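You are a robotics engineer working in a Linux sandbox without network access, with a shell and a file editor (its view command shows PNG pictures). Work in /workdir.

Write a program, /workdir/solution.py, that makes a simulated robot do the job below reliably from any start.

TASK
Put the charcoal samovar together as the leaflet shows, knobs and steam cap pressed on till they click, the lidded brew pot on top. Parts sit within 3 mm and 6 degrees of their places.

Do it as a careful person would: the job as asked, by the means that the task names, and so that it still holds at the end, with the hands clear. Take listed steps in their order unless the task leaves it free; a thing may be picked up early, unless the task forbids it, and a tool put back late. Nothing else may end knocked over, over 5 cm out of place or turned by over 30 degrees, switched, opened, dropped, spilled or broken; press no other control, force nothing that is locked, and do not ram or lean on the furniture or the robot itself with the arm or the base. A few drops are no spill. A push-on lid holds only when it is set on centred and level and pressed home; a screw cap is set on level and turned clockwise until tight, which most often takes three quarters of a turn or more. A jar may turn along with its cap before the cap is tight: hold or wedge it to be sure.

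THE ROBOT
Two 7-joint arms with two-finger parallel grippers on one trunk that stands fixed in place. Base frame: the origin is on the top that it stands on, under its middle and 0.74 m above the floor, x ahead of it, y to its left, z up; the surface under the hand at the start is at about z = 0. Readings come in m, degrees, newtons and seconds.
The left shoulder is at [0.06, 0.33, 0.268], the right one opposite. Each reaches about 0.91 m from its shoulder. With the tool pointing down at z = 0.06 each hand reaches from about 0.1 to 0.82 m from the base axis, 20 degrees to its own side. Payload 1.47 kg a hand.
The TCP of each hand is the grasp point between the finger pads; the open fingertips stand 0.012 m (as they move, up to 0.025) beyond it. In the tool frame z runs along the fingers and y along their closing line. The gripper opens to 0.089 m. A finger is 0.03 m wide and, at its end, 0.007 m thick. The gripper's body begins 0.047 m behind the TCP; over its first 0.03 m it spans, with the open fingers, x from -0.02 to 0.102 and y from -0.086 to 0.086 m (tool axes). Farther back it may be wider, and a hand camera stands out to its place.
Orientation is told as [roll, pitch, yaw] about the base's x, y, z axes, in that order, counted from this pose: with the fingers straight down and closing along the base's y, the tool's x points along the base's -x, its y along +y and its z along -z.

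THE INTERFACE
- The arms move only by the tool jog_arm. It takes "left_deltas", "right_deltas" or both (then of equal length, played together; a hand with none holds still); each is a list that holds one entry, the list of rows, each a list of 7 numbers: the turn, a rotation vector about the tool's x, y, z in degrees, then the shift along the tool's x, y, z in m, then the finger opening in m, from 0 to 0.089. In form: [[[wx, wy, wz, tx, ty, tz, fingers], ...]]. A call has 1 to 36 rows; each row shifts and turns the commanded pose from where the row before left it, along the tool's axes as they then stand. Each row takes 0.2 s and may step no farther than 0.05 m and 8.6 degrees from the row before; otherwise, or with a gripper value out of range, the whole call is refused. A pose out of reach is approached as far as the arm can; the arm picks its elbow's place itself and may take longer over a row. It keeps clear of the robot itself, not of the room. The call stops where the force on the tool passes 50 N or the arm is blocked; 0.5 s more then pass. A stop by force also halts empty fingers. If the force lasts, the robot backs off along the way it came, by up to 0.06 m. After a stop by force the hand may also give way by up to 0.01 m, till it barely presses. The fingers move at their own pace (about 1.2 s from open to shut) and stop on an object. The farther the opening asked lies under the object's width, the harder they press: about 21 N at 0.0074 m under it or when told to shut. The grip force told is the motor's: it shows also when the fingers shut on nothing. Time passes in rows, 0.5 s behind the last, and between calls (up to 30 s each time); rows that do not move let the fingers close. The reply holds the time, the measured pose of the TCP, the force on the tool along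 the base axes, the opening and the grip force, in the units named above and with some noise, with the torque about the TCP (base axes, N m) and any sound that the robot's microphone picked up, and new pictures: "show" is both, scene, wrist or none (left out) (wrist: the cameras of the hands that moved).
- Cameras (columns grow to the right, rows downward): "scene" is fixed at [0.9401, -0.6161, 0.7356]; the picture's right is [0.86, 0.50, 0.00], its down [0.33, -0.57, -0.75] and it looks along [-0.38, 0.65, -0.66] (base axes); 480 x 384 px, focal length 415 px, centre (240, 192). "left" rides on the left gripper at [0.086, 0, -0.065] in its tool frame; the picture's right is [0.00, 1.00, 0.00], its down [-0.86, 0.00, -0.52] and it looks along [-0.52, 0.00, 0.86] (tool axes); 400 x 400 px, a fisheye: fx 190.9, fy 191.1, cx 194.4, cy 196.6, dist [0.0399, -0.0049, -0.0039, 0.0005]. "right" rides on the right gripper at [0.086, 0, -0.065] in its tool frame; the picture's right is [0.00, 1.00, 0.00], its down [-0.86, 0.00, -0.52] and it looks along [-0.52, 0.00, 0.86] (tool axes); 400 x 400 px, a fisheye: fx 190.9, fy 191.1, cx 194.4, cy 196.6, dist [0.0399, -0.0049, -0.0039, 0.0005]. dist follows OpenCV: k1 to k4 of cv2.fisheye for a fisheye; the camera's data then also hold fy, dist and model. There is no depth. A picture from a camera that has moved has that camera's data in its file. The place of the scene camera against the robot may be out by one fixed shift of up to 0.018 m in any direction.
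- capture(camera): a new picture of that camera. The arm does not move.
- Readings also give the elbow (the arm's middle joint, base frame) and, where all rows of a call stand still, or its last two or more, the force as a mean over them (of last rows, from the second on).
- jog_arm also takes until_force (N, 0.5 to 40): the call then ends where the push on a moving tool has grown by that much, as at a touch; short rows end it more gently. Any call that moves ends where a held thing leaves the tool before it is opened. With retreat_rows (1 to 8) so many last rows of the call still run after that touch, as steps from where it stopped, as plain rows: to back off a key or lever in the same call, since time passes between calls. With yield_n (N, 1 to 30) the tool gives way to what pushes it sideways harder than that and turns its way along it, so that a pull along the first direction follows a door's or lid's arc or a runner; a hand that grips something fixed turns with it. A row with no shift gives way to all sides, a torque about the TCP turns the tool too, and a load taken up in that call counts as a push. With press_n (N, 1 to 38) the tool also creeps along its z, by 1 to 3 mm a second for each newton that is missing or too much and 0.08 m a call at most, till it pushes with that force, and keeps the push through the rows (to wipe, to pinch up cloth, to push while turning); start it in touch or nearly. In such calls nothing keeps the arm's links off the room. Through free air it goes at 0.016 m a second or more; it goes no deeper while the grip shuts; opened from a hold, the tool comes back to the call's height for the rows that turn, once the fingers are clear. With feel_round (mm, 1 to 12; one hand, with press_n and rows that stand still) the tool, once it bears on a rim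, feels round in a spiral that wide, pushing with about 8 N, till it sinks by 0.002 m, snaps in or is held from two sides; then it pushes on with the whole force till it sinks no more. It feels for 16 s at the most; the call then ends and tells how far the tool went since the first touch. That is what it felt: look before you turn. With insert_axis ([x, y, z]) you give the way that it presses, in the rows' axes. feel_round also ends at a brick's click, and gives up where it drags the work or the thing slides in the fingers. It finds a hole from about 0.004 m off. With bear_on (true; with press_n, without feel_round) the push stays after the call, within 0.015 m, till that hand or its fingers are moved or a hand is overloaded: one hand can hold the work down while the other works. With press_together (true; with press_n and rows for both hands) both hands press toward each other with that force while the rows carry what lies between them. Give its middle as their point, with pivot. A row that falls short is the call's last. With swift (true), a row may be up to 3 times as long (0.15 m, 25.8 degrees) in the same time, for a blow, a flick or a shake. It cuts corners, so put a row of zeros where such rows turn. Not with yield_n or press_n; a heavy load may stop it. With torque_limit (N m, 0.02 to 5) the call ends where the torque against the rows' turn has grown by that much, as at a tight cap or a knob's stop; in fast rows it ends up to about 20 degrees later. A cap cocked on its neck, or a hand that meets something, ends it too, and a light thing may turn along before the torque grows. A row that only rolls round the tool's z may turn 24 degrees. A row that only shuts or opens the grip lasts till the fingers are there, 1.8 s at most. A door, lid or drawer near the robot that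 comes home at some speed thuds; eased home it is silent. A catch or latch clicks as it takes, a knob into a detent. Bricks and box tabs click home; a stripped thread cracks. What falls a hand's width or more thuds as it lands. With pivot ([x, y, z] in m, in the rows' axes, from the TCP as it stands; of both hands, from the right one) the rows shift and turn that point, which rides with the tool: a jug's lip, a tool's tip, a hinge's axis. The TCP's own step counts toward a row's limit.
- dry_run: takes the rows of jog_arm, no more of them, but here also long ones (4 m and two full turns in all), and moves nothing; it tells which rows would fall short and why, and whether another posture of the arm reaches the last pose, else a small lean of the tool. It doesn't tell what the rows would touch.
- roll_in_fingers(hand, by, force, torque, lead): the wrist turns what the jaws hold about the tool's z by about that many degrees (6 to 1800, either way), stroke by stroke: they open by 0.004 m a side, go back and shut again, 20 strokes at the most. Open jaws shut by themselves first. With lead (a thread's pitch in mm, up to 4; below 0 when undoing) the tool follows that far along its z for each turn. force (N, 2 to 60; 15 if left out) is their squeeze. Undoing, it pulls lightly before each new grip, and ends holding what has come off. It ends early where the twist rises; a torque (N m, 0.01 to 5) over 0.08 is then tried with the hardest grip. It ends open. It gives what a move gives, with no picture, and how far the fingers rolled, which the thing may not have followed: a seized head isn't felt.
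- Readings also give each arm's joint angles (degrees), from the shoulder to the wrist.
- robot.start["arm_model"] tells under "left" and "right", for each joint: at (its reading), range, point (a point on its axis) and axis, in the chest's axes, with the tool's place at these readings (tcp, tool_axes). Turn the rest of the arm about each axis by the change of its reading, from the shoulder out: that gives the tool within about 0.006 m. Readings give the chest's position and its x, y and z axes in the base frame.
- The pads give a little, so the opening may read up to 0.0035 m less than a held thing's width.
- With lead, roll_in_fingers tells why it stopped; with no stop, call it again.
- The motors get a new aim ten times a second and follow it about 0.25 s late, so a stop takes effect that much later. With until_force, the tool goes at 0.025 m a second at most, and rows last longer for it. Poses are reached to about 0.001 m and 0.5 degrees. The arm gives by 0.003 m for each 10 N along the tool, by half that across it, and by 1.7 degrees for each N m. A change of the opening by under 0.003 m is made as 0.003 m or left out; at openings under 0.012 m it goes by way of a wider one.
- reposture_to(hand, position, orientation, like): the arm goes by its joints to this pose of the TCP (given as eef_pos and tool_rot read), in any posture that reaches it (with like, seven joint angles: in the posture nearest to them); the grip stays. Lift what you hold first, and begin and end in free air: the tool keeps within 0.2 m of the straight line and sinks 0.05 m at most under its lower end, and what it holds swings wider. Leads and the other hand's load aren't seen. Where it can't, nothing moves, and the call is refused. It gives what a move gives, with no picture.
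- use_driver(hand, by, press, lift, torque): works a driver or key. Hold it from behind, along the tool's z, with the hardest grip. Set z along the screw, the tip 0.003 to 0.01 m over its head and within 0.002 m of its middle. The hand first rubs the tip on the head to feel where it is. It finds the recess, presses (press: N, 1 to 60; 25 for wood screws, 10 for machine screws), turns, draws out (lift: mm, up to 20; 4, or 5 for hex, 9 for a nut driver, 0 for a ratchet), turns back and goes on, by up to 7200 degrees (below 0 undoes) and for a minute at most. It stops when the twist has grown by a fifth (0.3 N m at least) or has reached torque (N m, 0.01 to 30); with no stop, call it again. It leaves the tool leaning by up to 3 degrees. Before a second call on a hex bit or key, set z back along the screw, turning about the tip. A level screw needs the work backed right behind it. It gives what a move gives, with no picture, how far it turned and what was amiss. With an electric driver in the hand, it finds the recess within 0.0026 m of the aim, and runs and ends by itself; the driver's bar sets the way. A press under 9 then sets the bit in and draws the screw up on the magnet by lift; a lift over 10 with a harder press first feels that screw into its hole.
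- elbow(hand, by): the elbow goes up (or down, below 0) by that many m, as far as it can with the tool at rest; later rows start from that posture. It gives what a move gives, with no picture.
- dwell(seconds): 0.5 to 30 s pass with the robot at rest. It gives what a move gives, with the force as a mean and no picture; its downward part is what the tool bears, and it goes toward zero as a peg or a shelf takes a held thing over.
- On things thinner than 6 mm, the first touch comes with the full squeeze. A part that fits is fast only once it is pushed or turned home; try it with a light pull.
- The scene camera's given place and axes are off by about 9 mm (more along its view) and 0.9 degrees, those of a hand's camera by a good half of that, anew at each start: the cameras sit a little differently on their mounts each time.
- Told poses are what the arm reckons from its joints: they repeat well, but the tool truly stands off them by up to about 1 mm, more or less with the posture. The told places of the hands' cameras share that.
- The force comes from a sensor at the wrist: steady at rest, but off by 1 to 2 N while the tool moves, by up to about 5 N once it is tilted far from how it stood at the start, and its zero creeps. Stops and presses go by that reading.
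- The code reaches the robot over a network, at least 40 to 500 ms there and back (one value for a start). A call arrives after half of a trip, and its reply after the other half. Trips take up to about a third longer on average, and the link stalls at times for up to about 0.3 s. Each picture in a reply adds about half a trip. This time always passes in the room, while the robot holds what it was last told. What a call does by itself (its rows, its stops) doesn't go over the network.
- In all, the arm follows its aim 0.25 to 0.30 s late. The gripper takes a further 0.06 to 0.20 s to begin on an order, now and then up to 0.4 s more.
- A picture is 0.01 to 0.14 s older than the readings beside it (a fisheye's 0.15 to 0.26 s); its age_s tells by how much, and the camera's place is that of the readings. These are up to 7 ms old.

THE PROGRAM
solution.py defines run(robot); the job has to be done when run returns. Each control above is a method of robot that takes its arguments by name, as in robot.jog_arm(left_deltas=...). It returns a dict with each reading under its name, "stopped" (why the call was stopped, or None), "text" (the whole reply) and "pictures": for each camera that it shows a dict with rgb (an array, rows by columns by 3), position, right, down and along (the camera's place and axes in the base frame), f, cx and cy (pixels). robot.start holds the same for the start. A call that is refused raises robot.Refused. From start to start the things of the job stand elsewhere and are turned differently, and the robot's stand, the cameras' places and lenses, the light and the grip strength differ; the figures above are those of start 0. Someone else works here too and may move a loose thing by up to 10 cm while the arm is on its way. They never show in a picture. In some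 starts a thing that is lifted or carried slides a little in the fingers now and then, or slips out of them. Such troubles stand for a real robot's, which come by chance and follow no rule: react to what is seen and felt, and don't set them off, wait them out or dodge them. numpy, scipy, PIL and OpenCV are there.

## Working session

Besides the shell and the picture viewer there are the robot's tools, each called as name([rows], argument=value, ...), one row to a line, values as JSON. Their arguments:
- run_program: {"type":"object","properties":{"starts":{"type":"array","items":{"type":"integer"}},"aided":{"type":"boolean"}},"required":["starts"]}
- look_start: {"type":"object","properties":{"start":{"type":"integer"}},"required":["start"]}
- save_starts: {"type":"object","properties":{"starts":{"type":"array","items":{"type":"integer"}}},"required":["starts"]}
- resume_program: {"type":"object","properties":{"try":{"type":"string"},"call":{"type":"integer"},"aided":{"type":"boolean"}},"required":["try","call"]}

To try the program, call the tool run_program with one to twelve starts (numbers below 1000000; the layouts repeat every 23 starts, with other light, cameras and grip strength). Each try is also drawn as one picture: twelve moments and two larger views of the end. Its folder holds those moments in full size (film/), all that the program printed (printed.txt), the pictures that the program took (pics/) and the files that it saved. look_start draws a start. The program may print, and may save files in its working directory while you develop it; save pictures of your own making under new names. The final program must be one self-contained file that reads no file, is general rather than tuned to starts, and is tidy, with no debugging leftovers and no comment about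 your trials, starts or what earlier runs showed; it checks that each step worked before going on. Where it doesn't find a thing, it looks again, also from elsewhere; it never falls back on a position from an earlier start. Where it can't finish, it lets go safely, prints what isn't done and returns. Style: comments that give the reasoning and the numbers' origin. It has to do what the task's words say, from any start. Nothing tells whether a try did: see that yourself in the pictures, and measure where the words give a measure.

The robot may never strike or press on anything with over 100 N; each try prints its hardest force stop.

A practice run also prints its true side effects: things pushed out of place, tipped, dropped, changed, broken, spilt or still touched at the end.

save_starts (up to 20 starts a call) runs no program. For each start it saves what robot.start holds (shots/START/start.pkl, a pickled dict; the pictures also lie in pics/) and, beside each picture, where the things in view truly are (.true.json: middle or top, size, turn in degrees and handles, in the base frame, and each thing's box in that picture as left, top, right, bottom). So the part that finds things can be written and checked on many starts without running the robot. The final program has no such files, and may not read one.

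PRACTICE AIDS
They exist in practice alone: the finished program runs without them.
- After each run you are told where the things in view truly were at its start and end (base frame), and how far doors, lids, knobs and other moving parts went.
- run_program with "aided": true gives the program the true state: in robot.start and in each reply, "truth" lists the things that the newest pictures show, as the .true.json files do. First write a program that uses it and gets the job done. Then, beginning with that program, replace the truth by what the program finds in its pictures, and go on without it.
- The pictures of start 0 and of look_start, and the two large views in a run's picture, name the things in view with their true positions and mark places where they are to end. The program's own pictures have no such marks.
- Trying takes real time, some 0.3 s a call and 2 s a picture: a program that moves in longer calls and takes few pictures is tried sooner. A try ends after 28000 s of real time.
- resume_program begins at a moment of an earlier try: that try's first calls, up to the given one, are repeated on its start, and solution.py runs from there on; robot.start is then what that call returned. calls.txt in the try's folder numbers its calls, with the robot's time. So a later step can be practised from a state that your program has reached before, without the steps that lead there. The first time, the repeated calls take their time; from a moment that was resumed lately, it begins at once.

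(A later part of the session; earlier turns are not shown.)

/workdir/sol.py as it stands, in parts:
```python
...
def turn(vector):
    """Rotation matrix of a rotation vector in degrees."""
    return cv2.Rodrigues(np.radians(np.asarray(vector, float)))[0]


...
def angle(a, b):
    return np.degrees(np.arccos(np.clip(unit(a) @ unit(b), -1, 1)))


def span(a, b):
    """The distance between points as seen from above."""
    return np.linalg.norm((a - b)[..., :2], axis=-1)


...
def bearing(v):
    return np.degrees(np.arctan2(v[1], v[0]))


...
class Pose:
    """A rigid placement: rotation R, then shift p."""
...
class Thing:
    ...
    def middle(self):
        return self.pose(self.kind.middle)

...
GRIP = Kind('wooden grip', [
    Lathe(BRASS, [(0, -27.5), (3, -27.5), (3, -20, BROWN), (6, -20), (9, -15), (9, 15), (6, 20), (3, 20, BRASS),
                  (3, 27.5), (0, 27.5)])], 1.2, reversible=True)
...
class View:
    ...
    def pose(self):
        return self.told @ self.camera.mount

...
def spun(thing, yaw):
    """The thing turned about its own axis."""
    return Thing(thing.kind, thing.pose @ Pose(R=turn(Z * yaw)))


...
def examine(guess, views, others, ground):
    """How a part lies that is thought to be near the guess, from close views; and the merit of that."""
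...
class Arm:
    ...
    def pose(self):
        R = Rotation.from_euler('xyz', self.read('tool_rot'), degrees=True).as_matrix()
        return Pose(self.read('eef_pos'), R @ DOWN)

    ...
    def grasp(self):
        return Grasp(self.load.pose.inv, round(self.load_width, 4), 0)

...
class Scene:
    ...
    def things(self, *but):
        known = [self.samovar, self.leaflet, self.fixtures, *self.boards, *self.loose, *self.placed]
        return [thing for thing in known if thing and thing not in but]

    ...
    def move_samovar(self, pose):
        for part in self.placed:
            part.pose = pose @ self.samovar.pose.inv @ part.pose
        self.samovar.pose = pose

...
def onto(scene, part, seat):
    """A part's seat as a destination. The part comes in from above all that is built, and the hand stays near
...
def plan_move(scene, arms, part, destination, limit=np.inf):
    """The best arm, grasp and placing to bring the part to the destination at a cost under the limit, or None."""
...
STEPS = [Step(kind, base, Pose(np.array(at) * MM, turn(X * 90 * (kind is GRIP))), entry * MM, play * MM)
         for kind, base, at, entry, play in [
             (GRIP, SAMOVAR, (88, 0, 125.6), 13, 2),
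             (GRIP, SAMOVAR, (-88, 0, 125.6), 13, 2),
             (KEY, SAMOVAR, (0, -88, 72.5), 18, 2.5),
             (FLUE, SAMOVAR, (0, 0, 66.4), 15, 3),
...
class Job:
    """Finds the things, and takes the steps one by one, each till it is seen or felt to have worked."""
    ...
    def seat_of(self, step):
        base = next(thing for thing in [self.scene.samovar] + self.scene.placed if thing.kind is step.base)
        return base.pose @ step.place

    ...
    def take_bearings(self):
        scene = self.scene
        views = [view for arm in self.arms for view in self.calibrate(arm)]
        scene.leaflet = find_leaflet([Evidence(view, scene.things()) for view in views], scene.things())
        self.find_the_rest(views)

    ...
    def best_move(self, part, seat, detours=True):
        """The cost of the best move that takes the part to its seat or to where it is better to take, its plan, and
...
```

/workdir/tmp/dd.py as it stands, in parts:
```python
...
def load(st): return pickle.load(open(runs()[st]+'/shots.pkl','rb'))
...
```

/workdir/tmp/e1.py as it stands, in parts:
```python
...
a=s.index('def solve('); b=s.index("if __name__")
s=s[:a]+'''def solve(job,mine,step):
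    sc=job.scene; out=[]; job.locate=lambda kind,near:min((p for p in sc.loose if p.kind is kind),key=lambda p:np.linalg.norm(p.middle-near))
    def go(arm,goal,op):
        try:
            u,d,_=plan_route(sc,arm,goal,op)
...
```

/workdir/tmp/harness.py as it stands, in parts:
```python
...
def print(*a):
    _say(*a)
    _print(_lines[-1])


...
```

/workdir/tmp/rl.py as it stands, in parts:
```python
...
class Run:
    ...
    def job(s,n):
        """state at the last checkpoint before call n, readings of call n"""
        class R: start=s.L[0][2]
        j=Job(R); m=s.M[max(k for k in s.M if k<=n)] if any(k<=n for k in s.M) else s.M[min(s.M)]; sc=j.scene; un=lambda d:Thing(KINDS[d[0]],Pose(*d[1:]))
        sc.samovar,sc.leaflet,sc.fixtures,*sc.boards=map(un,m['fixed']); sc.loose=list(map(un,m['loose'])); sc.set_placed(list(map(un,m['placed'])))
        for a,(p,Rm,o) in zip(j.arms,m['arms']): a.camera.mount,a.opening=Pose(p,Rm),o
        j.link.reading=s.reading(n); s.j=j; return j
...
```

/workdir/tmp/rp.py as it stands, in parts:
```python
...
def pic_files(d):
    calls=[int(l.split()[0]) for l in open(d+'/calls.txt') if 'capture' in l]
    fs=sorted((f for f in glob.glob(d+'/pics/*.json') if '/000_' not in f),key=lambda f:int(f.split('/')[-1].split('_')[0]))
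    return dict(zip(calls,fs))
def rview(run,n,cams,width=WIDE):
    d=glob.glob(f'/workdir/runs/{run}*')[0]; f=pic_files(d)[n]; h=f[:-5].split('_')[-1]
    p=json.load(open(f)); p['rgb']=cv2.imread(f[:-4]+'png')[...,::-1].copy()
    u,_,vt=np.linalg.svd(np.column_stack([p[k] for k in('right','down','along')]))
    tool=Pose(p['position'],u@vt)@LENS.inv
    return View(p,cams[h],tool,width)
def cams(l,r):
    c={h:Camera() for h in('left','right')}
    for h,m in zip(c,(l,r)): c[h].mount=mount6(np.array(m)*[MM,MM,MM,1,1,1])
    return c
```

run_program(starts=[105,106], aided=true)

```text
start 105: the program ran to its end; ended at 995 s after 498 calls; force stops 0; side effects: none; picture: runs/038_start105/film.png
truly, at the start (base frame, m): charcoal samovar middle [0.648, -0.05, 0.075], turned -2.0 degrees; copper flue middle [0.398, -0.312, 0.07], turned 30.0 degrees; ring lid middle [0.505, 0.293, 0.026], turned -1.0 degrees; tap key middle [0.637, -0.324, 0.037], turned 69.0 degrees; wooden grip middle [0.696, -0.294, 0.009], turned -172.0 degrees; wooden grip middle [0.489, -0.217, 0.019], turned -165.0 degrees; samovar crown middle [0.389, 0.346, 0.024], turned 157.0 degrees; little brew pot middle [0.417, 0.183, 0.036], turned 170.0 degrees; brew pot lid middle [0.656, 0.328, 0.023], turned 50.0 degrees; black lid knob middle [0.554, -0.206, 0.021], turned -99.0 degrees; black lid knob middle [0.427, -0.231, 0.021], turned 86.0 degrees; steam cap middle [0.621, -0.24, 0.019], turned 32.0 degrees; samovar leaflet middle [0.2, -0.044, 0.133], turned 96.0 degrees; polishing board middle [0.539, -0.318, 0.015], turned 90.0 degrees; drying board middle [0.538, 0.241, 0.005], turned 87.0 degrees
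truly, at the end (base frame, m): charcoal samovar middle [0.631, 0.017, 0.075], turned -3.0 degrees; copper flue middle [0.633, 0.046, 0.126], turned 126.0 degrees; ring lid middle [0.632, 0.046, 0.159], turned -3.0 degrees; tap key middle [0.629, -0.042, 0.099], turned -1.0 degrees; wooden grip middle [0.721, 0.04, 0.126], turned 177.0 degrees; wooden grip middle [0.545, 0.049, 0.126], turned -3.0 degrees; samovar crown middle [0.633, 0.046, 0.192], turned -156.0 degrees; little brew pot middle [0.417, 0.183, 0.036], turned 170.0 degrees; brew pot lid middle [0.656, 0.328, 0.023], turned 50.0 degrees; black lid knob middle [0.672, 0.043, 0.167], turned 151.0 degrees; black lid knob middle [0.592, 0.048, 0.167], turned 114.0 degrees; steam cap middle [0.634, 0.086, 0.165], turned -11.0 degrees; drying board middle [0.538, 0.241, 0.005], turned 87.0 degrees; polishing board middle [0.539, -0.318, 0.015], turned 90.0 degrees; samovar leaflet middle [0.2, -0.044, 0.133], turned 96.0 degrees
[ 498   994s] Traceback (most recent call last):
  File "solution.py", line 2448, in run
    _run(_spy)
    ~~~~^^^^^^
  File "solution.py", line 2253, in run
    job.work()
    ~~~~~~~~^^
  File "solution.py", line 2241, in work
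    self.advance(step)
    ~~~~~~~~~~~~^^^^^^
  File "solution.py", line 2398, in _adv
    raise RuntimeError('enough')
RuntimeError: enough

start 106: the program ran to its end; ended at 999 s after 369 calls; force stops 0; side effects: none; picture: runs/038_start106/film.png
truly, at the start (base frame, m): charcoal samovar middle [0.521, -0.04, 0.075], turned -54.0 degrees; copper flue middle [0.432, -0.243, 0.07], turned -76.0 degrees; ring lid middle [0.438, 0.214, 0.026], turned -178.0 degrees; tap key middle [0.669, -0.287, 0.037], turned -49.0 degrees; wooden grip middle [0.434, -0.338, 0.019], turned 49.0 degrees; wooden grip middle [0.647, -0.444, 0.019], turned -75.0 degrees; samovar crown middle [0.512, 0.325, 0.027], turned -73.0 degrees; little brew pot middle [0.652, 0.215, 0.036], turned -100.0 degrees; brew pot lid middle [0.674, 0.366, 0.018], turned -130.0 degrees; black lid knob middle [0.516, -0.424, 0.021], turned 180.0 degrees; black lid knob middle [0.618, -0.312, 0.021], turned -68.0 degrees; steam cap middle [0.529, -0.328, 0.019], turned -136.0 degrees; samovar leaflet middle [0.213, -0.047, 0.133], turned 86.0 degrees; polishing board middle [0.55, -0.331, 0.015], turned 88.0 degrees; drying board middle [0.54, 0.235, 0.005], turned 90.0 degrees
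truly, at the end (base frame, m): charcoal samovar middle [0.521, -0.04, 0.075], turned -54.0 degrees; copper flue middle [0.432, -0.243, 0.07], turned -76.0 degrees; ring lid middle [0.438, 0.214, 0.026], turned -178.0 degrees; tap key middle [0.545, -0.197, 0.008], turned -115.0 degrees; wooden grip middle [0.595, -0.095, 0.126], turned 126.0 degrees; wooden grip middle [0.493, 0.049, 0.126], turned -54.0 degrees; samovar crown middle [0.512, 0.325, 0.027], turned -73.0 degrees; little brew pot middle [0.652, 0.215, 0.036], turned -100.0 degrees; brew pot lid middle [0.674, 0.366, 0.018], turned -130.0 degrees; black lid knob middle [0.516, -0.424, 0.021], turned 180.0 degrees; black lid knob middle [0.618, -0.312, 0.021], turned -68.0 degrees; steam cap middle [0.529, -0.328, 0.019], turned -136.0 degrees; polishing board middle [0.55, -0.331, 0.015], turned 88.0 degrees; gilt-rimmed glass middle [0.338, 0.535, 0.051], turned 90.0 degrees; samovar leaflet middle [0.213, -0.047, 0.133], turned 86.0 degrees; glass holder middle [0.422, 0.508, 0.038], turned 90.0 degrees
[ 151   343s] Trying again: the tap key slipped out of the fingers.
[ 369   999s] Traceback (most recent call last):
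  File "solution.py", line 2448, in run
    _run(_spy)
    ~~~~^^^^^^
  File "solution.py", line 2253, in run
    job.work()
    ~~~~~~~~^^
  File "solution.py", line 2241, in work
    self.advance(step)
    ~~~~~~~~~~~~^^^^^^
  File "solution.py", line 2398, in _adv
    raise RuntimeError('enough')
RuntimeError: enough
```

```bash
cd /workdir; cut -c1-190 runs/038_start105/say.txt | head -90
```

```text
[  24    32s] calibrated left [-0.3 -6.7 -2.5] [0.6 0.3 0.2] [[0.68, 5656.1], [0.62, 933.61]] d[ 0.8  0.5 -0. ] yaw-0.9
[  47    75s] calibrated right [ 2.7 -1.1 -5.6] [ 0.2 -0.1  0.2] [[0.6, 5718.88], [0.57, 974.52]] d[ 0.  -0.2  0. ] yaw-0.4
[  47    75s]    samovar [632.2  45.1  75. ] tilt 0 yaw -2
[  47    75s]    leaflet [196.7 -43.4 132.5] tilt 0 yaw 96
[  47    75s]    holders and rails [ 538.7 -317.8   19.5] tilt 0 yaw 90
[  47    75s]    board [ 538.7 -317.8    5. ] tilt 0 yaw 90
[  47    75s]    board [538.4 240.2   5. ] tilt 0 yaw 86
[  47    75s]    ring lid [505.9 292.8  24.9] tilt 1 yaw 96
[  47    75s]    flue [ 397.4 -311.8   69.5] tilt 1 yaw 5
[  47    75s]    brew pot [416.5 184.2  35.4] tilt 1 yaw 169
[  47    75s]    crown [390.2 347.3  23. ] tilt 24 yaw 2
[  47    75s]    pot lid [658.2 327.   22.7] tilt 1 yaw -3
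[  47    75s]    tap key [ 636.7 -324.6   36.5] tilt 0 yaw 68
[  47    75s]    wooden grip [ 489.2 -217.2   17.8] tilt 89 yaw 15
[  47    75s]    wooden grip [ 695.7 -294.5    7.5] tilt 89 yaw 8
[  47    75s]    lid knob [ 554.6 -205.7   18.3] tilt 1 yaw -20
[  47    75s]    lid knob [ 427.3 -230.9   18.1] tilt 1 yaw -15
[  47    75s]    steam cap [ 621.5 -240.    17.3] tilt 5 yaw 10
[  47    75s] -- step 0 wooden grip
[  58   132s] examine wooden grip [ 695.7 -294.4    9. ] merit 0.56 d[-0.3 -0.4  0. ] yaw0.6 tilt -0.0
[  58   132s] plan wooden grip ASIDE tilt 90 right cost 8.0 lean 0 0 w 55.0 open 66 67 gcost 2.14
[  66   152s]   rest share 0.41 moved [0.9 0.1 0. ] [-0.   0.1  0. ] d[0.4 0.2 0. ] yaw0.0 tilt 0.5
[  67   154s]   taken w 54.7 grip 27.5 hover d[-0.6  0.7  0. ] yaw-0.2 tilt -0.0
[  71   165s]   load share 0.47 moved [-0.1 -0.1 -0.3] [ 0.1 -0.2 -0. ] d[ 0.3 -0.3 -0.3] yaw0.2 tilt -0.2
[  73   170s]     touch 3 short by [ 0.3 -0.4  8.1] F [0.6 0.3 0.5]
[  75   173s]   put aside [524.  154.7  19.1] tilt 90
[  75   173s] -- step 0 wooden grip
[  89   204s] examine wooden grip [523.8 153.9  19.2] merit 0.63 d[ 0.8 -0.1  0.2] yaw-0.2 tilt 0.7
[  89   204s] plan wooden grip ASIDE tilt 90 left cost 4.3 lean 1 0 w 18.000000000000004 open 38 30 gcost 0.11
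[  98   224s]   rest share 0.30 moved [ 0. -0.  0.] [ 0.   0.1 -0. ] d[ 0.1 -0.6  0.2] yaw-0.1 tilt 0.8
[  99   226s]   taken w 17.6 grip 28.2 hover d[ 0.1 -0.6  0.2] yaw-0.3 tilt 0.7
[ 103   238s]   load share 0.46 moved [0.  0.2 0.6] [-0.   1.1 -0. ] d[ 0.4 -0.7 -0.5] yaw0.2 tilt -1.0
[ 105   243s]     touch 3 short by [ 0.2 -0.6  7.5] F [ 0.5 -0.4  0. ]
[ 107   246s]   put aside [583.6 150.3  18.5] tilt 90
[ 107   246s] -- step 0 wooden grip
[ 120   274s] examine wooden grip [583.8 151.3  19.3] merit 0.53 d[0.8 0.3 0.3] yaw0.9 tilt 1.0
[ 120   274s] plan wooden grip seat left cost 2.9 lean 19 20 w 18.000000000000004 open 38 25 gcost 0.21
[ 131   297s]   rest share 0.31 moved [ 0.9  0.1 -0.3] [-0.  -0.1  0. ] d[0.6 1.4 0.2] yaw-0.2 tilt 1.1
[ 132   299s]   taken w 18.0 grip 28.0 hover d[-0.2  0.6  0.3] yaw-0.2 tilt 1.0
[ 136   306s]   load share 0.27 moved [0. 0. 0.] [0. 0. 0.] d[0.4 1.6 0.8] yaw-0.3 tilt 0.0
[ 136   306s]   track True [[0.67, 1167.69], [0.74, 225.75]] d[ 0.9  1.9 -0. ] yaw-0.7
[ 139   310s]   load share 0.31 moved [0. 0. 0.] [0. 0. 0.] d[0.3 1.9 0.3] yaw0.2 tilt 0.0
[ 139   310s]   track True [[0.6, 944.83], [0.65, 116.23]] d[ 0.8  1.4 -0. ] yaw-0.7
[ 143   316s]     touch 3 short by [-0.  -0.1 13.8] F [-0.4 -0.2  0. ]
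[ 144   318s]     touch 8 short by [ 0.1 -0.6  8.7] F [-4.3  1.2  2.1]
[ 155   338s]   track True [[0.59, 1739.82], [0.62, 250.3]] d[ 0.5  2.  -0. ] yaw-0.3
[ 155   338s]   sits True [ 0.8 -1.5 -0. ] deg 0.8 d[ 0.7  0.7 -0.4] yaw0.4 tilt -0.4
[ 155   338s] DONE wooden grip cpu 59
[ 155   338s] -- step 1 wooden grip
[ 168   368s] examine wooden grip [ 489.1 -217.7   19.1] merit 0.62 d[ 0.1 -0.7  0.1] yaw-0.4 tilt 0.6
[ 168   368s] plan wooden grip seat right cost 0.7 lean 1 15 w 18.000000000000004 open 38 30 gcost 0.10
[ 177   385s]   rest share 0.44 moved [-0.1  0.1  0. ] [-0.   0.3 -0. ] d[ 0.4 -0.1  0.1] yaw-0.1 tilt 0.9
[ 178   386s]   taken w 17.6 grip 28.3 hover d[ 0.9 -0.1  0.1] yaw-0.4 tilt 0.6
[ 182   394s]   load share 0.44 moved [-0.  -0.1 -0.7] [ 0.   1.5 -0. ] d[-0.3  0.1  0.5] yaw0.9 tilt 1.4
[ 182   394s]   track True [[0.66, 1090.52], [0.5, 184.88]] d[ 0.6 -0.2 -0. ] yaw0.3
[ 185   399s]   load share 0.59 moved [0. 0. 0.] [0. 0. 0.] d[ 0.2 -0.3  0.9] yaw0.2 tilt -0.0
[ 185   399s]   track True [[0.63, 1020.48], [0.38, 184.48]] d[ 0.6 -0.4 -0. ] yaw0.5
[ 189   405s]     touch 3 short by [-0.6  0.1 10.2] F [-0.6  1.   0.9]
[ 200   424s]   track True [[0.65, 1503.43], [0.56, 221.0]] d[-0.1 -0.1  0. ] yaw0.2
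[ 200   424s]   sits True [ 0.3 -1.5 -0.2] deg 0.2 d[-0.3 -1.  -0.6] yaw0.4 tilt 0.1
[ 200   424s] DONE wooden grip cpu 63
[ 200   424s] -- step 2 tap key
[ 212   451s] examine tap key [ 637.1 -324.2   36.6] merit 0.58 d[ 0.1 -0.2 -0.4] yaw-1.7
[ 212   451s] plan tap key seat right cost 0.5 lean 0 0 w 31.8 open 52 44 gcost 0.50
[ 220   467s]   rest share 0.58 moved [0.1 0.  0.1] [ 0.  -0.6 -0. ] d[ 0.2  0.  -0.4] tilt 0.6/0 yaw-1.7
[ 221   469s]   taken w 32.0 grip 28.2 hover d[ 0.1  0.  -0.4] yaw-1.6
[ 224   474s]   load share 0.45 moved [0. 0. 0.] [0. 0. 0.] d[ 0.1 -0.6 -0.3] tilt 0.2/1 yaw-1.6
[ 224   474s]   track True [[0.55, 856.42], [0.6, 191.48]] d[ 0.2 -0.   0. ] yaw0.5
[ 226   480s]   load share 0.45 moved [0. 0. 0.] [0. 0. 0.] d[-0.2 -0.  -0. ] tilt 0.2/1 yaw-1.6
[ 226   480s]   track True [[0.53, 410.39], [0.57, 117.02]] d[0.3 0.1 0. ] yaw0.3
[ 230   488s]     touch 3 short by [0.4 0.2 7.4] F [-0.1  0.4  0.8]
[ 241   504s]   track True [[0.46, 1183.62], [0.4, 217.93]] d[0.2 0.2 0. ] yaw0.2
[ 241   504s]   sits True [ 0.5  0.1 -0.5] deg 0.2 d[-0.2 -0.2 -0.4] tilt 0.2/0 yaw-1.7
[ 241   504s] DONE tap key cpu 68
[ 241   504s] -- step 3 flue
[ 249   518s] examine flue [ 397.8 -312.3   70. ] merit 0.64 d[-0.2 -0.3  0. ]
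[ 249   518s] plan flue seat right cost 0.3 lean 10 10 w 32.0 open 52 44 gcost 0.20
[ 257   533s]   rest share 0.55 moved [0.7 0.4 0.2] [-0.3  0.1 -0.1] d[-0.2 -0.5 -0.1] tilt 0.2/0
[ 258   535s]   taken w 31.7 grip 28.2 hover d[-0. -0.  0.]
[ 261   539s]   load share 0.42 moved [0. 0. 0.] [0. 0. 0.] d[ 0.6  0.1 -0.2]
[ 261   539s]   track True [[0.62, 954.25], [0.43, 57.79]] d[0.1 1.  0. ] yaw0.1
[ 263   545s]   load share 0.32 moved [0. 0. 0.] [0. 0. 0.] d[ 0.  -0.7 -0.2]
[ 263   545s]   track True [[0.61, 980.52], [0.62, 86.74]] d[0.3 0.2 0. ] yaw0.3
[ 265   550s]     touch 3 short by [ 0.6 -0.1  7.5] F [-0.2  0.5  0.5]
[ 275   568s]   track True [[0.65, 2011.59], [0.5, 169.31]] d[-0.1  0.1  0. ] yaw0.2
[ 275   568s]   sits True [-0.1 -0.1 -0.2] deg 0.4 d[-0.8 -0.6  0.2] tilt 0.4/0
[ 275   568s] DONE flue cpu 73
[ 275   568s] -- step 4 ring lid
[ 288   593s] examine ring lid [505.9 292.9  26. ] merit 0.70 d[ 0.9 -0.1 -0. ] yaw-0.3
[ 288   593s] plan ring lid seat left cost 0.1 lean 0 0 w 43.2 open 63 55 gcost 0.00
```

```bash
cd /workdir; cut -c1-190 runs/038_start106/say.txt | sed -n '55,200p'
```

```text
[ 184   425s]   track True [[0.62, 1546.53], [0.57, 250.46]] d[0.5 0.  0. ] yaw-0.2
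[ 184   425s]   sits True [-0.4 -0.   0.8] deg 1.3 d[0.8 0.6 0.4] yaw0.9 tilt -0.6
[ 192   441s]   track True [[0.59, 1539.88], [0.56, 267.83]] d[0.5 0.6 0. ] yaw-0.1
[ 192   441s]   sits True [-0.5  0.4  0.6] deg 0.6 d[-0.1  0.2  0.2] yaw0.1 tilt 0.5
[ 192   441s] CHECKED
[ 192   441s] plan tap key ASIDE tilt 0 right cost 7.2 lean 34 40 w 18.000000000000004 open 29 30 gcost 1.74
[ 203   470s]   rest share 0.59 moved [-0.6 -0.2 -0.3] [0.  0.2 0. ] d[ 2.1  0.1 -0.2] tilt 73.6/73 yaw-0.4
[ 204   472s]   taken w 18.1 grip 22.4 hover d[ 2.5  0.7 -0. ] tilt 73.4/73 yaw-0.7
[ 208   488s]   load share 0.49 moved [-0.7  0.6 -0.4] [ 0.2  1.4 -0.1] d[0.9 0.3 1.2] tilt 1.4/0 yaw-0.9
[ 210   494s]     touch 3 short by [ 0.8 -0.8 13. ] F [0.  0.3 0.1]
[ 212   498s]   put aside [ 546.5 -251.4   41.6] tilt 0
[ 212   498s] -- step 2 tap key
[ 225   530s] examine tap key [ 534.2 -226.9   36.6] merit 0.00 d[-10.8 -31.9  27.6] tilt 0.0/103 yaw-65.5
[ 225   530s] SOUGHT tap key [591.   58.8   7.9]
[ 237   562s] examine tap key [562.1  25.5  26.4] merit 0.00 d[ 17.1 220.5  17.4] tilt 14.8/103 yaw-39.8
[ 237   562s] SOUGHT tap key [388.3 438.8   9.7]
[ 250   602s] examine tap key [394.1 457.2  26.2] merit 0.00 d[-150.9  652.2   17.2] tilt 162.0/103 yaw47.5
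[ 276   653s] SOUGHT tap key [ 546.4 -194.6    8.6]
[ 287   692s] examine tap key [ 545.7 -195.2    9.2] merit 0.52 d[ 0.7 -0.2  0.2] tilt 101.8/103 yaw-1.4
[ 287   692s] NO PLAN
[ 287   692s] SHOVE tap key right lean 36 [-21.2 -79.2   0. ]
[ 296   732s] -- step 2 tap key
[ 309   770s] examine tap key [ 505.9 -261.6   36.4] merit 0.00 d[-40.1 -67.6  28.4] tilt 16.0/100 yaw11.2
[ 309   770s] SOUGHT tap key [ 546.7 -193.8    8.5]
[ 321   809s] examine tap key [ 546.7 -193.5    8. ] merit 0.52 d[0.7 0.5 0. ] tilt 101.2/100 yaw0.6
[ 321   809s] NO PLAN
[ 321   809s] SHOVE tap key right lean 15 [-55.1  14.8   0. ]
[ 328   840s] -- step 2 tap key
[ 341   876s] examine tap key [ 514.2 -194.1    8.5] merit 0.41 d[ 1.2 -0.1  0.5] tilt 95.3/99 yaw-5.4
[ 341   876s] NO PLAN
[ 341   876s] SHOVE tap key right lean 15 [-35.7   9.6   0. ]
[ 349   918s] -- step 2 tap key
[ 362   954s] examine tap key [ 502.4 -193.4    8. ] merit 0.57 d[ 1.4  0.6 -0. ] tilt 100.3/99 yaw1.6
[ 362   954s] NO PLAN
[ 362   954s] SHOVE tap key right lean 30 [57.  0.  0.]
[ 369   999s] -- step 2 tap key
[ 369   999s] Traceback (most recent call last):
  File "solution.py", line 2448, in run
    _run(_spy)
    ~~~~^^^^^^
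  File "solution.py", line 2253, in run
    job.work()
    ~~~~~~~~^^
  File "solution.py", line 2241, in work
    self.advance(step)
    ~~~~~~~~~~~~^^^^^^
  File "solution.py", line 2398, in _adv
    raise RuntimeError('enough')
RuntimeError: enough

[ 369   999s] END {'reposture_to': array([ 96. , 251. , 345.9]), 'capture': array([94. , 83.8,  0. ]), 'jog_arm': array([179. , 500. , 653.3])} pictures 94 cpu 153
```

```bash
cd /workdir; cat tmp/dd.py; cat tmp/rp.py; cat src/45_find.py
```

```text
"""dataset access on top of sol kinds"""
from dv import *
import glob,re
def runs(): return {int(re.search(r'start(\d+)',d).group(1)):d for d in sorted(glob.glob('/workdir/runs/01[12]_start*'))}
def load(st): return pickle.load(open(runs()[st]+'/shots.pkl','rb'))
MOUNT=pickle.load(open('/workdir/tmp/mounts.pkl','rb'))
KIND={'ring lid':LID,'samovar crown':CROWN,'brew pot lid':POT_LID,'little brew pot':POT,'wooden grip':GRIP,'copper flue':FLUE,'steam cap':CAP,'black lid knob':KNOB,'tap key':KEY,'charcoal samovar':SAMOVAR,'samovar leaflet':LEAFLET,'polishing board':BOARD,'drying board':BOARD}
def tool_of(l,h): return Pose(l[h+'_eef_pos'],Rotation.from_euler('xyz',l[h+'_tool_rot'],degrees=True).as_matrix()@DOWN)
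def tpose(t):
    R=turn(Z*t['yaw'])
    if t['name']=='wooden grip': return Pose(t['centre'],R@turn(X*90))
    if t['name']=='charcoal samovar': return Pose([*t['centre'][:2],0],R)@Pose([0,.0284,0])
    P=Pose([*t['centre'][:2],round(t['centre'][2]-t['size'][2]/2,2 if t['centre'][2]<.075 else 4)],R)
    return P
def views_of(S,cams,tag,hand=None):
    return [View(r['pictures'][h],cams[h],tool_of(l,h),l[h+'_grip_width']) for t,h,r,l in S if t==tag and hand in(None,h)]
def cams_of(st=None):
    c={h:Camera() for h in('left','right')}
    if st is not None:
        for h in c: c[h].mount=mount6(MOUNT[st][h])
    return c
def truth_of(S,tag,hand=None):
    T={}
    for t,h,r,l in S:
        if t==tag and hand in(None,h):
            for n in {u['name'] for u in r['truth']}:
                L=[u for u in r['truth'] if u['name']==n]
                if len(L)>=len(T.get(n,[])): T[n]=L
    return T
def draw(v,things,centre,half,n=300):
    im,to=crop(v,centre,half,n)
    for t in things: dots(im,to(outline(t,v,[o for o in things if o is not t])[0]))
    return im
"""views from a run's pics folder"""
from dd import *
def pic_files(d):
    calls=[int(l.split()[0]) for l in open(d+'/calls.txt') if 'capture' in l]
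    fs=sorted((f for f in glob.glob(d+'/pics/*.json') if '/000_' not in f),key=lambda f:int(f.split('/')[-1].split('_')[0]))
    return dict(zip(calls,fs))
def rview(run,n,cams,width=WIDE):
    d=glob.glob(f'/workdir/runs/{run}*')[0]; f=pic_files(d)[n]; h=f[:-5].split('_')[-1]
    p=json.load(open(f)); p['rgb']=cv2.imread(f[:-4]+'png')[...,::-1].copy()
    u,_,vt=np.linalg.svd(np.column_stack([p[k] for k in('right','down','along')]))
    tool=Pose(p['position'],u@vt)@LENS.inv
    return View(p,cams[h],tool,width)
def cams(l,r):
    c={h:Camera() for h in('left','right')}
    for h,m in zip(c,(l,r)): c[h].mount=mount6(np.array(m)*[MM,MM,MM,1,1,1])
    return c
# ---------------------------------------------------------------- finding the things

def level(shift, twist):
    """The leeway of a thing that stands upright at a known height."""
    return np.array([shift, shift, 0, 0, 0, twist], float)


def loose(shift, twist):
    return np.array([shift] * 3 + [twist] * 3, float)


def find_standing(kind, evidence, low, high, step, yaws):
    """The best place for a thing that stands on the table, from a grid of places and the yaws."""
    spots = at_height(lattice(low, high, step).reshape(-1, 2), kind.middle[2])
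    middles = np.repeat(spots, len(yaws), 0)
    turns = np.tile([turn(Z * yaw) for yaw in yaws], (len(spots), 1, 1))
    return climb(kind, middles, turns, evidence, level(0.6 * step, 6 * (len(yaws) > 1)), keep=1)[0]


def spun(thing, yaw):
    """The thing turned about its own axis."""
    return Thing(thing.kind, thing.pose @ Pose(R=turn(Z * yaw)))


def find_samovar(kind, views, others, near, calibrate=False):
    """The samovar, as far as it is built, within a good 10 cm of a place. With calibrate, the mounts of the cameras
    are corrected on it. The round body comes first, since the thin forks can't be matched till all else is right."""
    evidence = [Evidence(view, others) for view in views]
    body = find_standing(BODY if calibrate else kind, evidence, near[:2] - 0.12, near[:2] + 0.13, 0.02, [0])
    body = fit(Thing(BODY, body.pose), views, others, level(0.02, 0), (16, 12, 10, 8, 6, 5, 4, 3), calibrate=calibrate)
    evidence = [Evidence(view, others, body.middle, kind.radius) for view in views]
    samovar = max((spun(Thing(kind, body.pose), yaw) for yaw in range(0, 360, 2)), key=lambda s: match(s, evidence))
    off_axis = Kind('', [p for p in kind.shape.pieces if isinstance(p, Prism) or span(p.frame.p, 0) > 0.005], 2)

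    def borne_out(option):
        share, length = support(Thing(off_axis, option.pose), views, others + [option])
        return (share - 0.3) * length

    # Colour finds the square foot. Which of its sides have the forks, the tap and the key, only edges tell for sure.
    samovar = max((fit(spun(samovar, yaw), views, others, level(0.002, 3), (5, 3, 2)) for yaw in range(0, 360, 90)),
                  key=borne_out)
    return fit(samovar, views, others, level(0.005, 3), (5, 4, 3, 2, 2, 1.5, 1.5), calibrate=calibrate)


def find_leaflet(evidence, others):
    """It stands between the arms and faces away from the robot."""
    leaflet = find_standing(LEAFLET, evidence, (0.12, -0.2), (0.36, 0.2), 0.04, range(60, 121, 15))
    # Its printed frame makes rival edges, so the fit is begun from several places.
    views = [e.view for e in evidence]
    fits = [fit(Thing(LEAFLET, leaflet.pose.nudged(np.array([x, y, 0, 0, 0, yaw]))), views, others, level(0.03, 8),
                (12, 8, 5, 3, 2)) for x, y, yaw in ((0, 0, 0), (0.01, 0.02, 4), (0.01, -0.02, -4))]
    return max(fits, key=lambda thing: support(thing, views, others)[0])


def find_boards(evidence, others):
    """Wood on wood shows by its edges alone, where a board is some 20 % lighter than the table. The wood in the
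    pictures is laid flat, and on either side of the robot the rectangle with the clearest such sides is a board."""
    cell, views, boards = 0.002, [e.view for e in evidence], []
    for side in (-1, 1):
        corner = np.array([0.52 - 0.32, side * 0.27 - 0.32])
        points = at_height(lattice(corner, corner + 0.639, cell), BOARD_TOP * MM)
        slopes, count = 0, 0
        for e in evidence:
            odds, seen = e.read(e.pose.inv(points), WOOD)
            wood = ndimage.binary_erosion(seen & (odds > -0.3), iterations=2)
            flat = tones(sample(e.view.image, e.view.project(points)))[..., 0]
            slopes, count = slopes + np.stack(np.gradient(flat, axis=(1, 0))) * wood, count + wood
        slopes = np.clip(slopes / (count + 0.5), -0.06, 0.06)
        size, best = slopes.shape[1:], (-1, None)
        half = np.round(np.array(BOARD_HALF) * MM / cell).astype(int)
        for yaw in np.arange(0, 180, 1.5):
            warp = cv2.getRotationMatrix2D((size[1] / 2, size[0] / 2), yaw, 1)
            score = 0
            for k, normal in enumerate(turn(Z * yaw).T[:2]):
                across = cv2.warpAffine(np.float32(normal[0] * slopes[0] + normal[1] * slopes[1]), warp, size)
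                edge = (1, 2 * half[1]) if k == 0 else (2 * half[0], 1)
                rise = cv2.blur(across, edge, borderType=cv2.BORDER_CONSTANT)
                score = score + sum(np.roll(np.maximum(s * rise, 0) ** 0.5, s * half[k], 1 - k) for s in (1, -1))
            score[:half[1]] = score[-half[1]:] = score[:, :half[0]] = score[:, -half[0]:] = 0
            row, column = np.unravel_index(score.argmax(), size)
            spot = corner + cell * cv2.invertAffineTransform(warp) @ (column, row, 1)
            best = max(best, (score.max(), Pose([*spot, 0], turn(Z * yaw))), key=lambda b: b[0])
        boards.append(fit(Thing(BOARD, best[1]), views, others, level(0.003, 1), (3, 2)))
    return boards


def find_fixtures(boards, views, others):
    """The holders and rails are on one of the boards, one way round or the other."""
    guesses = [spun(Thing(FIXTURES, board.pose), yaw) for board in boards for yaw in (0, 180)]
    return max(guesses, key=lambda guess: support(guess, views, others)[0])


def rest_turns(kind):
    """Ways in which a part may be turned to start a search from: upright, upside down and lying."""
    tips = [np.eye(3)] + [turn(X * 180)] * (not kind.reversible)
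    turns = [tip @ turn(Z * yaw) for tip in tips for yaw in range(0, kind.period or 1, 20)]
    return np.array(turns + [turn(Z * yaw) @ turn(X * 90) @ turn(Z * roll)
                             for yaw in range(0, 180 if kind.reversible else 360, 20)
                             for roll in range(0, kind.period or 1, 45)])


def search(kind, spot, evidence, shift, ground):
    """The ways in which a part may lie near the spot, by colour, the best first."""
    turns = rest_turns(kind)
    spots = spot + shift * np.array([(0, 0, 0), X, Y, -X, -Y])
    return climb(kind, np.repeat(spots, len(turns), 0), np.tile(turns, (len(spots), 1, 1)), evidence,
                 loose(shift, 14), ground)


def sightings(kind, evidence, scene, count):
    """The places where most pictures agree on the part's colour: at the heights where its middle can be on the
    table, and, as it may have fallen there, anywhere in or on the samovar."""
    cell, found = 0.004, []
    material = np.bincount(kind.dots[1], kind.dots[2].sum(0)).argmax()
    standing = kind.high[2] - kind.middle[2]
    table, axis = at_height(lattice(*FIELD, cell), 0), scene.samovar.pose.p[:2]
    layers = [table + Z * (scene.ground(table)[..., None] + height)
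              for height in {round(min(kind.high[1], standing), 2), round(standing, 2)}]
    layers += [at_height(lattice(axis - 0.12, axis + 0.12, cell), z) for z in np.arange(0.1, scene.top + 0.04, 0.012)]
    for points in layers:
        odds, seen = np.sum([e.read(e.pose.inv(points).astype(np.float32), material) for e in evidence], 0)
        # A patch of the part's own size counts, a wider field of its colour does not.
        votes, size = np.maximum(odds + 0.5 * seen, 0) / (seen + 3), min(kind.high[1], 0.025) / cell
        votes = ndimage.gaussian_filter(votes, 0.5 * size) - ndimage.gaussian_filter(votes, 2.5 * size)
        peaks = (votes == ndimage.maximum_filter(votes, 7)) & (votes > 0.05) & (points[..., 0] < FAR_EDGE + 0.008)
        found += zip(votes[peaks], points[peaks])
    best = []
    for vote, point in sorted(found, key=lambda f: -f[0]):
        if len(best) < count and all(np.linalg.norm((point - other) * (1, 1, 0.3)) > 0.015 for _, other in best):
            best.append((vote, point))
    return best


def pin_down(part, views, others):
    """Colour places a part to a few mm, but a large one that lies on the samovar, brass on brass, only to 1 cm."""
    if part.aloft and part.kind.radius > 0.025:
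        part = fit(part, views, others, loose(0.006, 10), (8, 6, 5))
    return fit(part, views, others, loose(0.003, 10), (5, 4, 3, 2, 1.5))


def merit(thing, evidence, others):
    """How well the pictures bear the thing out, by its edges and its colours: over 0.4 if it is there.
    In the dark body, or brass on brass, it is enough that the colours do not speak against it."""
    colours = match(thing, evidence)[1] / 0.3 + 0.7 * thing.aloft
    return support(thing, [e.view for e in evidence], others)[0] * np.clip(colours, 0, 1)


def find_part(kind, evidence, scene, ruled_out=(), least=0.4):
    """The part at the best of its sightings, or None. A true find is worth about 1, a false one up to 0.7."""
    best, most, others = None, least, scene.things()
    for vote, spot in sightings(kind, evidence, scene, 6 + len(ruled_out)):
        if any(np.linalg.norm(spot - other) < 0.015 for other in ruled_out):
            continue
        near = [e for e in evidence if e.view.shows(e.view.project(spot))]
        part = search(kind, spot, near, 0.002 + 0.2 * kind.radius, scene.ground if spot[2] < 0.09 else None)[0]
        # The key's empty holder has the size of the cap and nearly its colour.
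        mimic = kind is CAP and span(part.middle, scene.fixtures.pose(KEY_HOLDER * MM)) < 0.012
        if match(part, near)[1] > 0.1 and part.middle[0] < FAR_EDGE + 0.008 and not mimic:
            part = pin_down(part, [e.view for e in near], others)
            if (value := merit(part, near, others) + 0.5 * vote) > most:
                best, most = part, value
        if most > 0.95:
            break
    return best


def turned_about_middle(thing, R):
    return Thing(thing.kind, thing.pose.nudged(np.r_[0, 0, 0, turn_of(R)], thing.kind.middle))


def difference(thing, pose):
    """How far (m) and by how many degrees the thing is off a pose, its symmetries allowed for."""
    kind, R = thing.kind, pose.R.T @ thing.pose.R
    tilt = angle(R[:, 2], Z)
    if kind.period:
        tilt = min(np.linalg.norm(turn_of(R @ turn(Z * yaw))) for yaw in range(0, 360, kind.period))
    return np.linalg.norm(thing.middle - pose(kind.middle)), min(tilt, 180 - tilt) if kind.reversible else tilt


def with_pins_found(lid, views, others):
    """The lid turned so that its pins and vent, brass on brass and too small for colour, lie on edges."""
    yaws = np.arange(0, 360, 2)
    shares = [support(spun(Thing(PINS, lid.pose), yaw), views, others + [lid])[0] for yaw in yaws]
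    return spun(lid, yaws[np.argmax(shares)])


def let_down(part, ground):
    """A part that is nearly on the ground rests on it."""
    gap = (part.cloud[:, 2] - ground(part.cloud)).min()
    return Thing(part.kind, part.pose.shifted(-Z * gap * (abs(gap) < 0.0025)))


def examine(guess, views, others, ground):
    """How a part lies that is thought to be near the guess, from close views; and the merit of that."""
    kind = guess.kind
    evidence = [Evidence(view, others, guess.middle, 1.5 * kind.radius + 0.015) for view in views]
    finds = search(kind, guess.middle, evidence, 0.002 + 0.2 * kind.radius, None if guess.aloft else ground)
    # Colour hardly tells one end from the other, and of the chunky knobs and cap not even where the axis is.
    options = finds + [turned_about_middle(found, turn(found.pose.R[:, 1] * 180)) for found in finds]
    if kind in (KNOB, CAP):
        options += [turned_about_middle(finds[0], R @ finds[0].pose.R.T) for R in rest_turns(kind)]
    guesses = []
    for option in options:
        if all(difference(option, other.pose)[1] > 25 for other in guesses):
            guesses.append(option)
    if kind is POT:
        guesses.append(spun(guesses[0], 180))

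    def worth(thing):
        return support(thing, views, others)[0] + 0.5 * match(thing, evidence)[1]

    part = max((pin_down(start, views, others) for start in guesses + [guess]), key=worth)
    if kind is LID:
        part = fit(with_pins_found(part, views, others), views, others, loose(0.001, 2), (2, 1.5))
    # One that is nearly on end stands exactly so, unless that fits clearly worse.
    end = Z * np.sign(part.pose.axis[2])
    upright = turned_about_middle(part, swing(part.pose.axis, end)) if angle(part.pose.axis, end) < 10 else part
    part, upright = (fit(let_down(option, ground), views, others, level(0.002, 3), (2, 1.5))
                     for option in (part, upright))
    part = upright if worth(upright) > worth(part) - 0.04 else part
    # A round part is counted as turned so that its y axis is level, which gives it a level closing line.
    return part if kind.period else spun(part, bearing(part.pose.R[2])), merit(part, evidence, others)


def find_load(held, view, others, lifted):
    """Where a part sits in the fingers, and the support for that. One picture tells little of its distance, so all
    but one way of shifting must be known. The pads fix it along the closing line. Till it is lifted, the ground fixes
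    its height. After that it can only sink and swing, which is believed if it fits clearly better than staying put.
    The outline of a small, round part hardly shows a swing, and its reflections feign one; so little is allowed."""
    tool, pivot = view.tool, held.pose.inv(view.tool(Z * 0.015))
    line = tool.R[:, 1]
    forward = unit(np.cross(line, Z))
    axes = np.column_stack([forward, line, np.cross(forward, line)])
    spin = 3 * (held.kind.period == 360)
    if not lifted:
        part = fit(held, [view], others, np.array([2 * MM, 0.3 * MM, 0.2 * MM, 0.5, 1, spin]), axes=axes, pivot=pivot)
        return part, support(part, [view], others)[0]
    options = [(held, support(held, [view], others)[0])]
    twists, swung = ((0, -9, 9), 4) if held.kind.radius > 0.025 else ((0,), 1.5)
    leeway = np.array([0.5 * MM, 0.3 * MM, 2.5 * MM, 0.5, swung, spin])
    for sink, twist in product((0, 0.005), twists):
        slid = Thing(held.kind, held.pose.nudged(np.r_[-sink * axes[:, 2], twist * line], pivot))
        part = fit(slid, [view], others, leeway, axes=axes, pivot=pivot)
        share, length = support(part, [view], others)
        options.append((part, share - (1.3 + 0.7 * bool(sink or twist)) / np.sqrt(length + 1)))
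    best = max(options, key=lambda option: option[1])
    return best if best[0].middle[2] < held.middle[2] + MM else options[0]
```

```bash
cd /workdir; cat > tmp/p105.py <<'EOF'
from rp import *
import rl
d=glob.glob('/workdir/runs/036_start105*')[0]
c=cams([-0.3,-6.7,-2.5,.6,.3,.2],[2.7,-1.1,-5.6,.2,-.1,.2])
for n,f in list(pic_files(d).items())[22:75]:
    v=rview('036_start105',n,c)
    print(n,f.split('/')[-1],np.round(v.tool.p*1e3),'lean',round(angle(v.tool.axis,-Z)),'line',round(bearing(v.tool.R[:,1])))
EOF
./py tmp/p105.py
```

```text
49 060_right.json [ 692. -267.   56.] lean 0 line 10
53 065_right.json [ 693. -294.   78.] lean 0 line -90
57 070_right.json [ 697. -293.   78.] lean 0 line 130
62 077_right.json [ 708. -292.   68.] lean 0 line -81
65 080_right.json [ 708. -292.   25.] lean 1 line -81
70 086_right.json [535. 162.  70.] lean 0 line -44
80 099_left.json [527. 156.  86.] lean 0 line 110
84 104_left.json [523. 156.  86.] lean 0 line -110
88 108_left.json [525. 153.  87.] lean 0 line 10
93 114_left.json [524. 155.  81.] lean 0 line -135
96 118_left.json [525. 154.  36.] lean 1 line -134
101 124_left.json [585. 153.  70.] lean 0 line -19
110 134_left.json [585. 150.  86.] lean 0 line 10
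114 139_left.json [583. 153.  86.] lean 0 line -110
118 143_left.json [588. 153.  86.] lean 0 line 110
123 149_left.json [585. 150.  81.] lean 1 line 161
126 152_left.json [585. 152.  37.] lean 1 line 161
131 158_left.json [510. 157.  71.] lean 0 line 129
140 168_left.json [512. 157.  87.] lean 0 line 110
144 173_left.json [508. 157.  87.] lean 0 line -110
148 177_left.json [510. 154.  88.] lean 0 line 10
153 183_left.json [509. 156.  81.] lean 0 line 129
157 187_left.json [510. 156.  36.] lean 1 line 129
162 193_left.json [585. 152.  73.] lean 1 line 161
171 203_left.json [588. 153.  86.] lean 0 line 110
175 207_left.json [584. 154.  87.] lean 0 line -110
179 212_left.json [586. 150.  87.] lean 0 line 10
184 218_left.json [585. 152.  81.] lean 1 line 161
190 224_left.json [586. 152.  36.] lean 1 line 161
195 229_left.json [510. 157.  70.] lean 0 line -51
204 239_left.json [510. 155.  86.] lean 0 line 10
208 244_left.json [508. 157.  84.] lean 0 line -110
212 248_left.json [512. 157.  85.] lean 0 line 110
217 253_left.json [512. 157.  81.] lean 0 line 129
220 257_left.json [511. 157.  36.] lean 1 line 128
225 262_left.json [584. 152.  70.] lean 0 line 161
234 272_left.json [588. 153.  87.] lean 0 line 110
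238 276_left.json [584. 153.  86.] lean 0 line -110
242 280_left.json [587. 150.  87.] lean 0 line 10
247 286_left.json [586. 150.  81.] lean 1 line 161
250 289_left.json [586. 151.  36.] lean 1 line 161
255 294_left.json [510. 157.  71.] lean 0 line 129
264 304_left.json [512. 156.  87.] lean 0 line 110
268 308_left.json [507. 157.  87.] lean 0 line -110
272 313_left.json [510. 155.  87.] lean 0 line 10
277 318_left.json [510. 156.  81.] lean 1 line 129
280 321_left.json [510. 157.  36.] lean 0 line 128
285 327_left.json [585. 153.  71.] lean 0 line 161
294 336_left.json [588. 153.  87.] lean 0 line 110
298 340_left.json [584. 153.  86.] lean 0 line -110
302 345_left.json [586. 150.  85.] lean 0 line 10
307 350_left.json [586. 152.  81.] lean 1 line -19
311 354_left.json [586. 152.  36.] lean 1 line -19
```

```bash
cd /workdir; cat > tmp/q105.py <<'EOF'
from rl import *
import time
r=Run('038_start105'); j=r.job(107); sc=j.scene
for xy in [(0.649,-0.0216),(0.6495,-0.022),(0.648,-0.020)]:
  sc.move_samovar(Pose([*xy,0],turn(Z*-2)))
  part=min((p for p in sc.loose if p.kind is GRIP),key=lambda p:span(p.middle,np.array([.585,.15,0])))
  seat=j.seat_of(STEPS[0])
  for at,line in [((.585,.152),161),((.510,.157),129)]:
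    part.pose=Pose([*at,.019],turn(Z*line)@turn(X*90)); part.pose=spun(part,bearing(part.pose.R[2])).pose
    part.pose=Pose([*at,.019],turn(Z*(line))@turn(X*90)); part.pose=spun(part,bearing(part.pose.R[2])).pose
    t0=time.time()
    d=plan_move(sc,j.arms,part,onto(sc,part,seat))
    print(xy,at,'axis',round(bearing(part.pose.axis)),'direct',d and (round(d.cost,2),d.arm.name,round(angle((part.pose@d.grasp.pose).axis,-Z)),round(angle((d.placing.pose@d.grasp.pose).axis,-Z)),d.placing.cost))
    c,p,rest=j.best_move(part,seat)
    print('   best',c,p and (p.cost,p.placing.pose.p,bearing(p.placing.pose.axis)),rest is not None,time.time()-t0)
EOF
./py tmp/q105.py
```

```text
(0.649, -0.0216) (0.585, 0.152) axis 71 direct (np.float64(3.44), 'left', 40, 40, np.float64(2.5264089893504345))
   best 3.4437531909922425 (np.float64(3.4437531909922425), array([ 0.74, -0.02,  0.13]), np.float64(88.0)) False 2.9934513568878174
(0.649, -0.0216) (0.51, 0.157) axis 39 direct (np.float64(3.44), 'left', 40, 40, np.float64(2.5264089893500956))
   best 3.443753190991904 (np.float64(3.443753190991904), array([ 0.74, -0.02,  0.13]), np.float64(88.0)) False 3.0752999782562256
(0.6495, -0.022) (0.585, 0.152) axis 71 direct (np.float64(3.47), 'left', 40, 40, np.float64(2.5575790934367255))
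   best 3.4749232950785336 (np.float64(3.4749232950785336), array([ 0.74, -0.03,  0.13]), np.float64(88.0)) False 2.9260647296905518
(0.6495, -0.022) (0.51, 0.157) axis 39 direct (np.float64(3.47), 'left', 40, 40, np.float64(2.5575790934366367))
   best 3.4749232950784448 (np.float64(3.4749232950784448), array([ 0.74, -0.03,  0.13]), np.float64(88.0)) False 2.9686203002929688
(0.648, -0.02) (0.585, 0.152) axis 71 direct (np.float64(3.38), 'left', 40, 40, np.float64(2.460484519528833))
   best 3.3778287211706415 (np.float64(3.3778287211706415), array([ 0.74, -0.02,  0.13]), np.float64(88.0)) False 2.698214054107666
(0.648, -0.02) (0.51, 0.157) axis 39 direct (np.float64(3.38), 'left', 40, 40, np.float64(2.460484519528833))
   best 3.3778287211706415 (np.float64(3.3778287211706415), array([ 0.74, -0.02,  0.13]), np.float64(88.0)) False 2.9701473712921143
```

```bash
cd /workdir; cat > tmp/q105b.py <<'EOF'
from rp import *
import time
class R: start=pickle.load(open('shots/105/start.pkl','rb'))
j=Job(R); sc=j.scene
d=glob.glob('/workdir/runs/036_start105*')[0]
ns=list(pic_files(d)); c={a.name:a.camera for a in j.arms}
it=iter(ns)
def look_at(target,distance,count,*a,**k): return [rview('036_start105',next(it),c) for _ in range(count)]
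j.look_at=look_at
j.take_bearings()
for t in sc.things(): print(t.kind.name,np.round(t.middle*1e3),round(bearing(t.pose.R[:,0])))
print(sc.samovar.pose.p)
part=min((p for p in sc.loose if p.kind is GRIP),key=lambda p:-p.middle[0])
seat=j.seat_of(STEPS[0]); print(seat.p)
for at,vs in [((.585,.152),(110,114,118)),((.510,.157),(140,144,148)),((.585,.152),(171,175,179))]:
    part.pose=Pose([*at,.019],turn(X*90))
    views=[rview('036_start105',n,c) for n in vs]
    f,v=examine(part,views,sc.things(part),sc.ground); part.pose=f.pose
    print(part.middle,v,bearing(part.pose.axis),angle(part.pose.axis,Z))
    dd=plan_move(sc,j.arms,part,onto(sc,part,seat))
    print('direct',dd and (round(dd.cost,2),dd.arm.name,round(angle((part.pose@dd.grasp.pose).axis,-Z)),round(angle((dd.placing.pose@dd.grasp.pose).axis,-Z)),dd.placing.cost))
    cc,p,rest=j.best_move(part,seat)
    print('   best',cc,p and (p.cost,p.placing.pose.p,bearing(p.placing.pose.axis)),rest is not None)
pickle.dump(([(t.kind.name,t.pose.p,t.pose.R) for t in sc.things()]),open('tmp/s105.pkl','wb'))
EOF
./py tmp/q105b.py
```

```text
samovar [649. -22.  75.] -2
leaflet [198. -45. 133.] 96
holders and rails [ 539. -318.   19.] 90
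board [ 539. -318.    5.] 90
board [539. 241.   5.] 87
ring lid [506. 293.  26.] 0
flue [ 398. -312.   71.] 10
brew pot [418. 184.  36.] 170
crown [390. 347.  24.] -3
pot lid [657. 328.  23.] 10
tap key [ 637. -324.   38.] 69
wooden grip [ 489. -217.   19.] 15
wooden grip [ 695. -294.   10.] 8
lid knob [ 554. -206.   20.] -8
lid knob [ 428. -232.   20.] -3
steam cap [ 621. -240.   19.] 15
[ 0.65 -0.02  0.  ]
[ 0.74 -0.03  0.13]
[0.59 0.15 0.02] 0.600328522148541 71.02420770624136 88.84509674156452
direct None
   best 24.402533659177248 (np.float64(3.402533659177249), array([0.51, 0.16, 0.02]), np.float64(38.83864599435873)) True
[0.51 0.16 0.02] 0.6981831345127338 39.120170476408724 90.18988560666683
direct None
   best 24.56259004816659 (np.float64(3.5625900481665926), array([0.58, 0.15, 0.02]), np.float64(71.20432455879639)) True
[0.59 0.15 0.02] 0.6041215533373252 -109.38374068942629 90.81094354194772
direct None
   best 24.4023971589395 (np.float64(3.4023971589394995), array([0.51, 0.16, 0.02]), np.float64(38.83864599435873)) True
```

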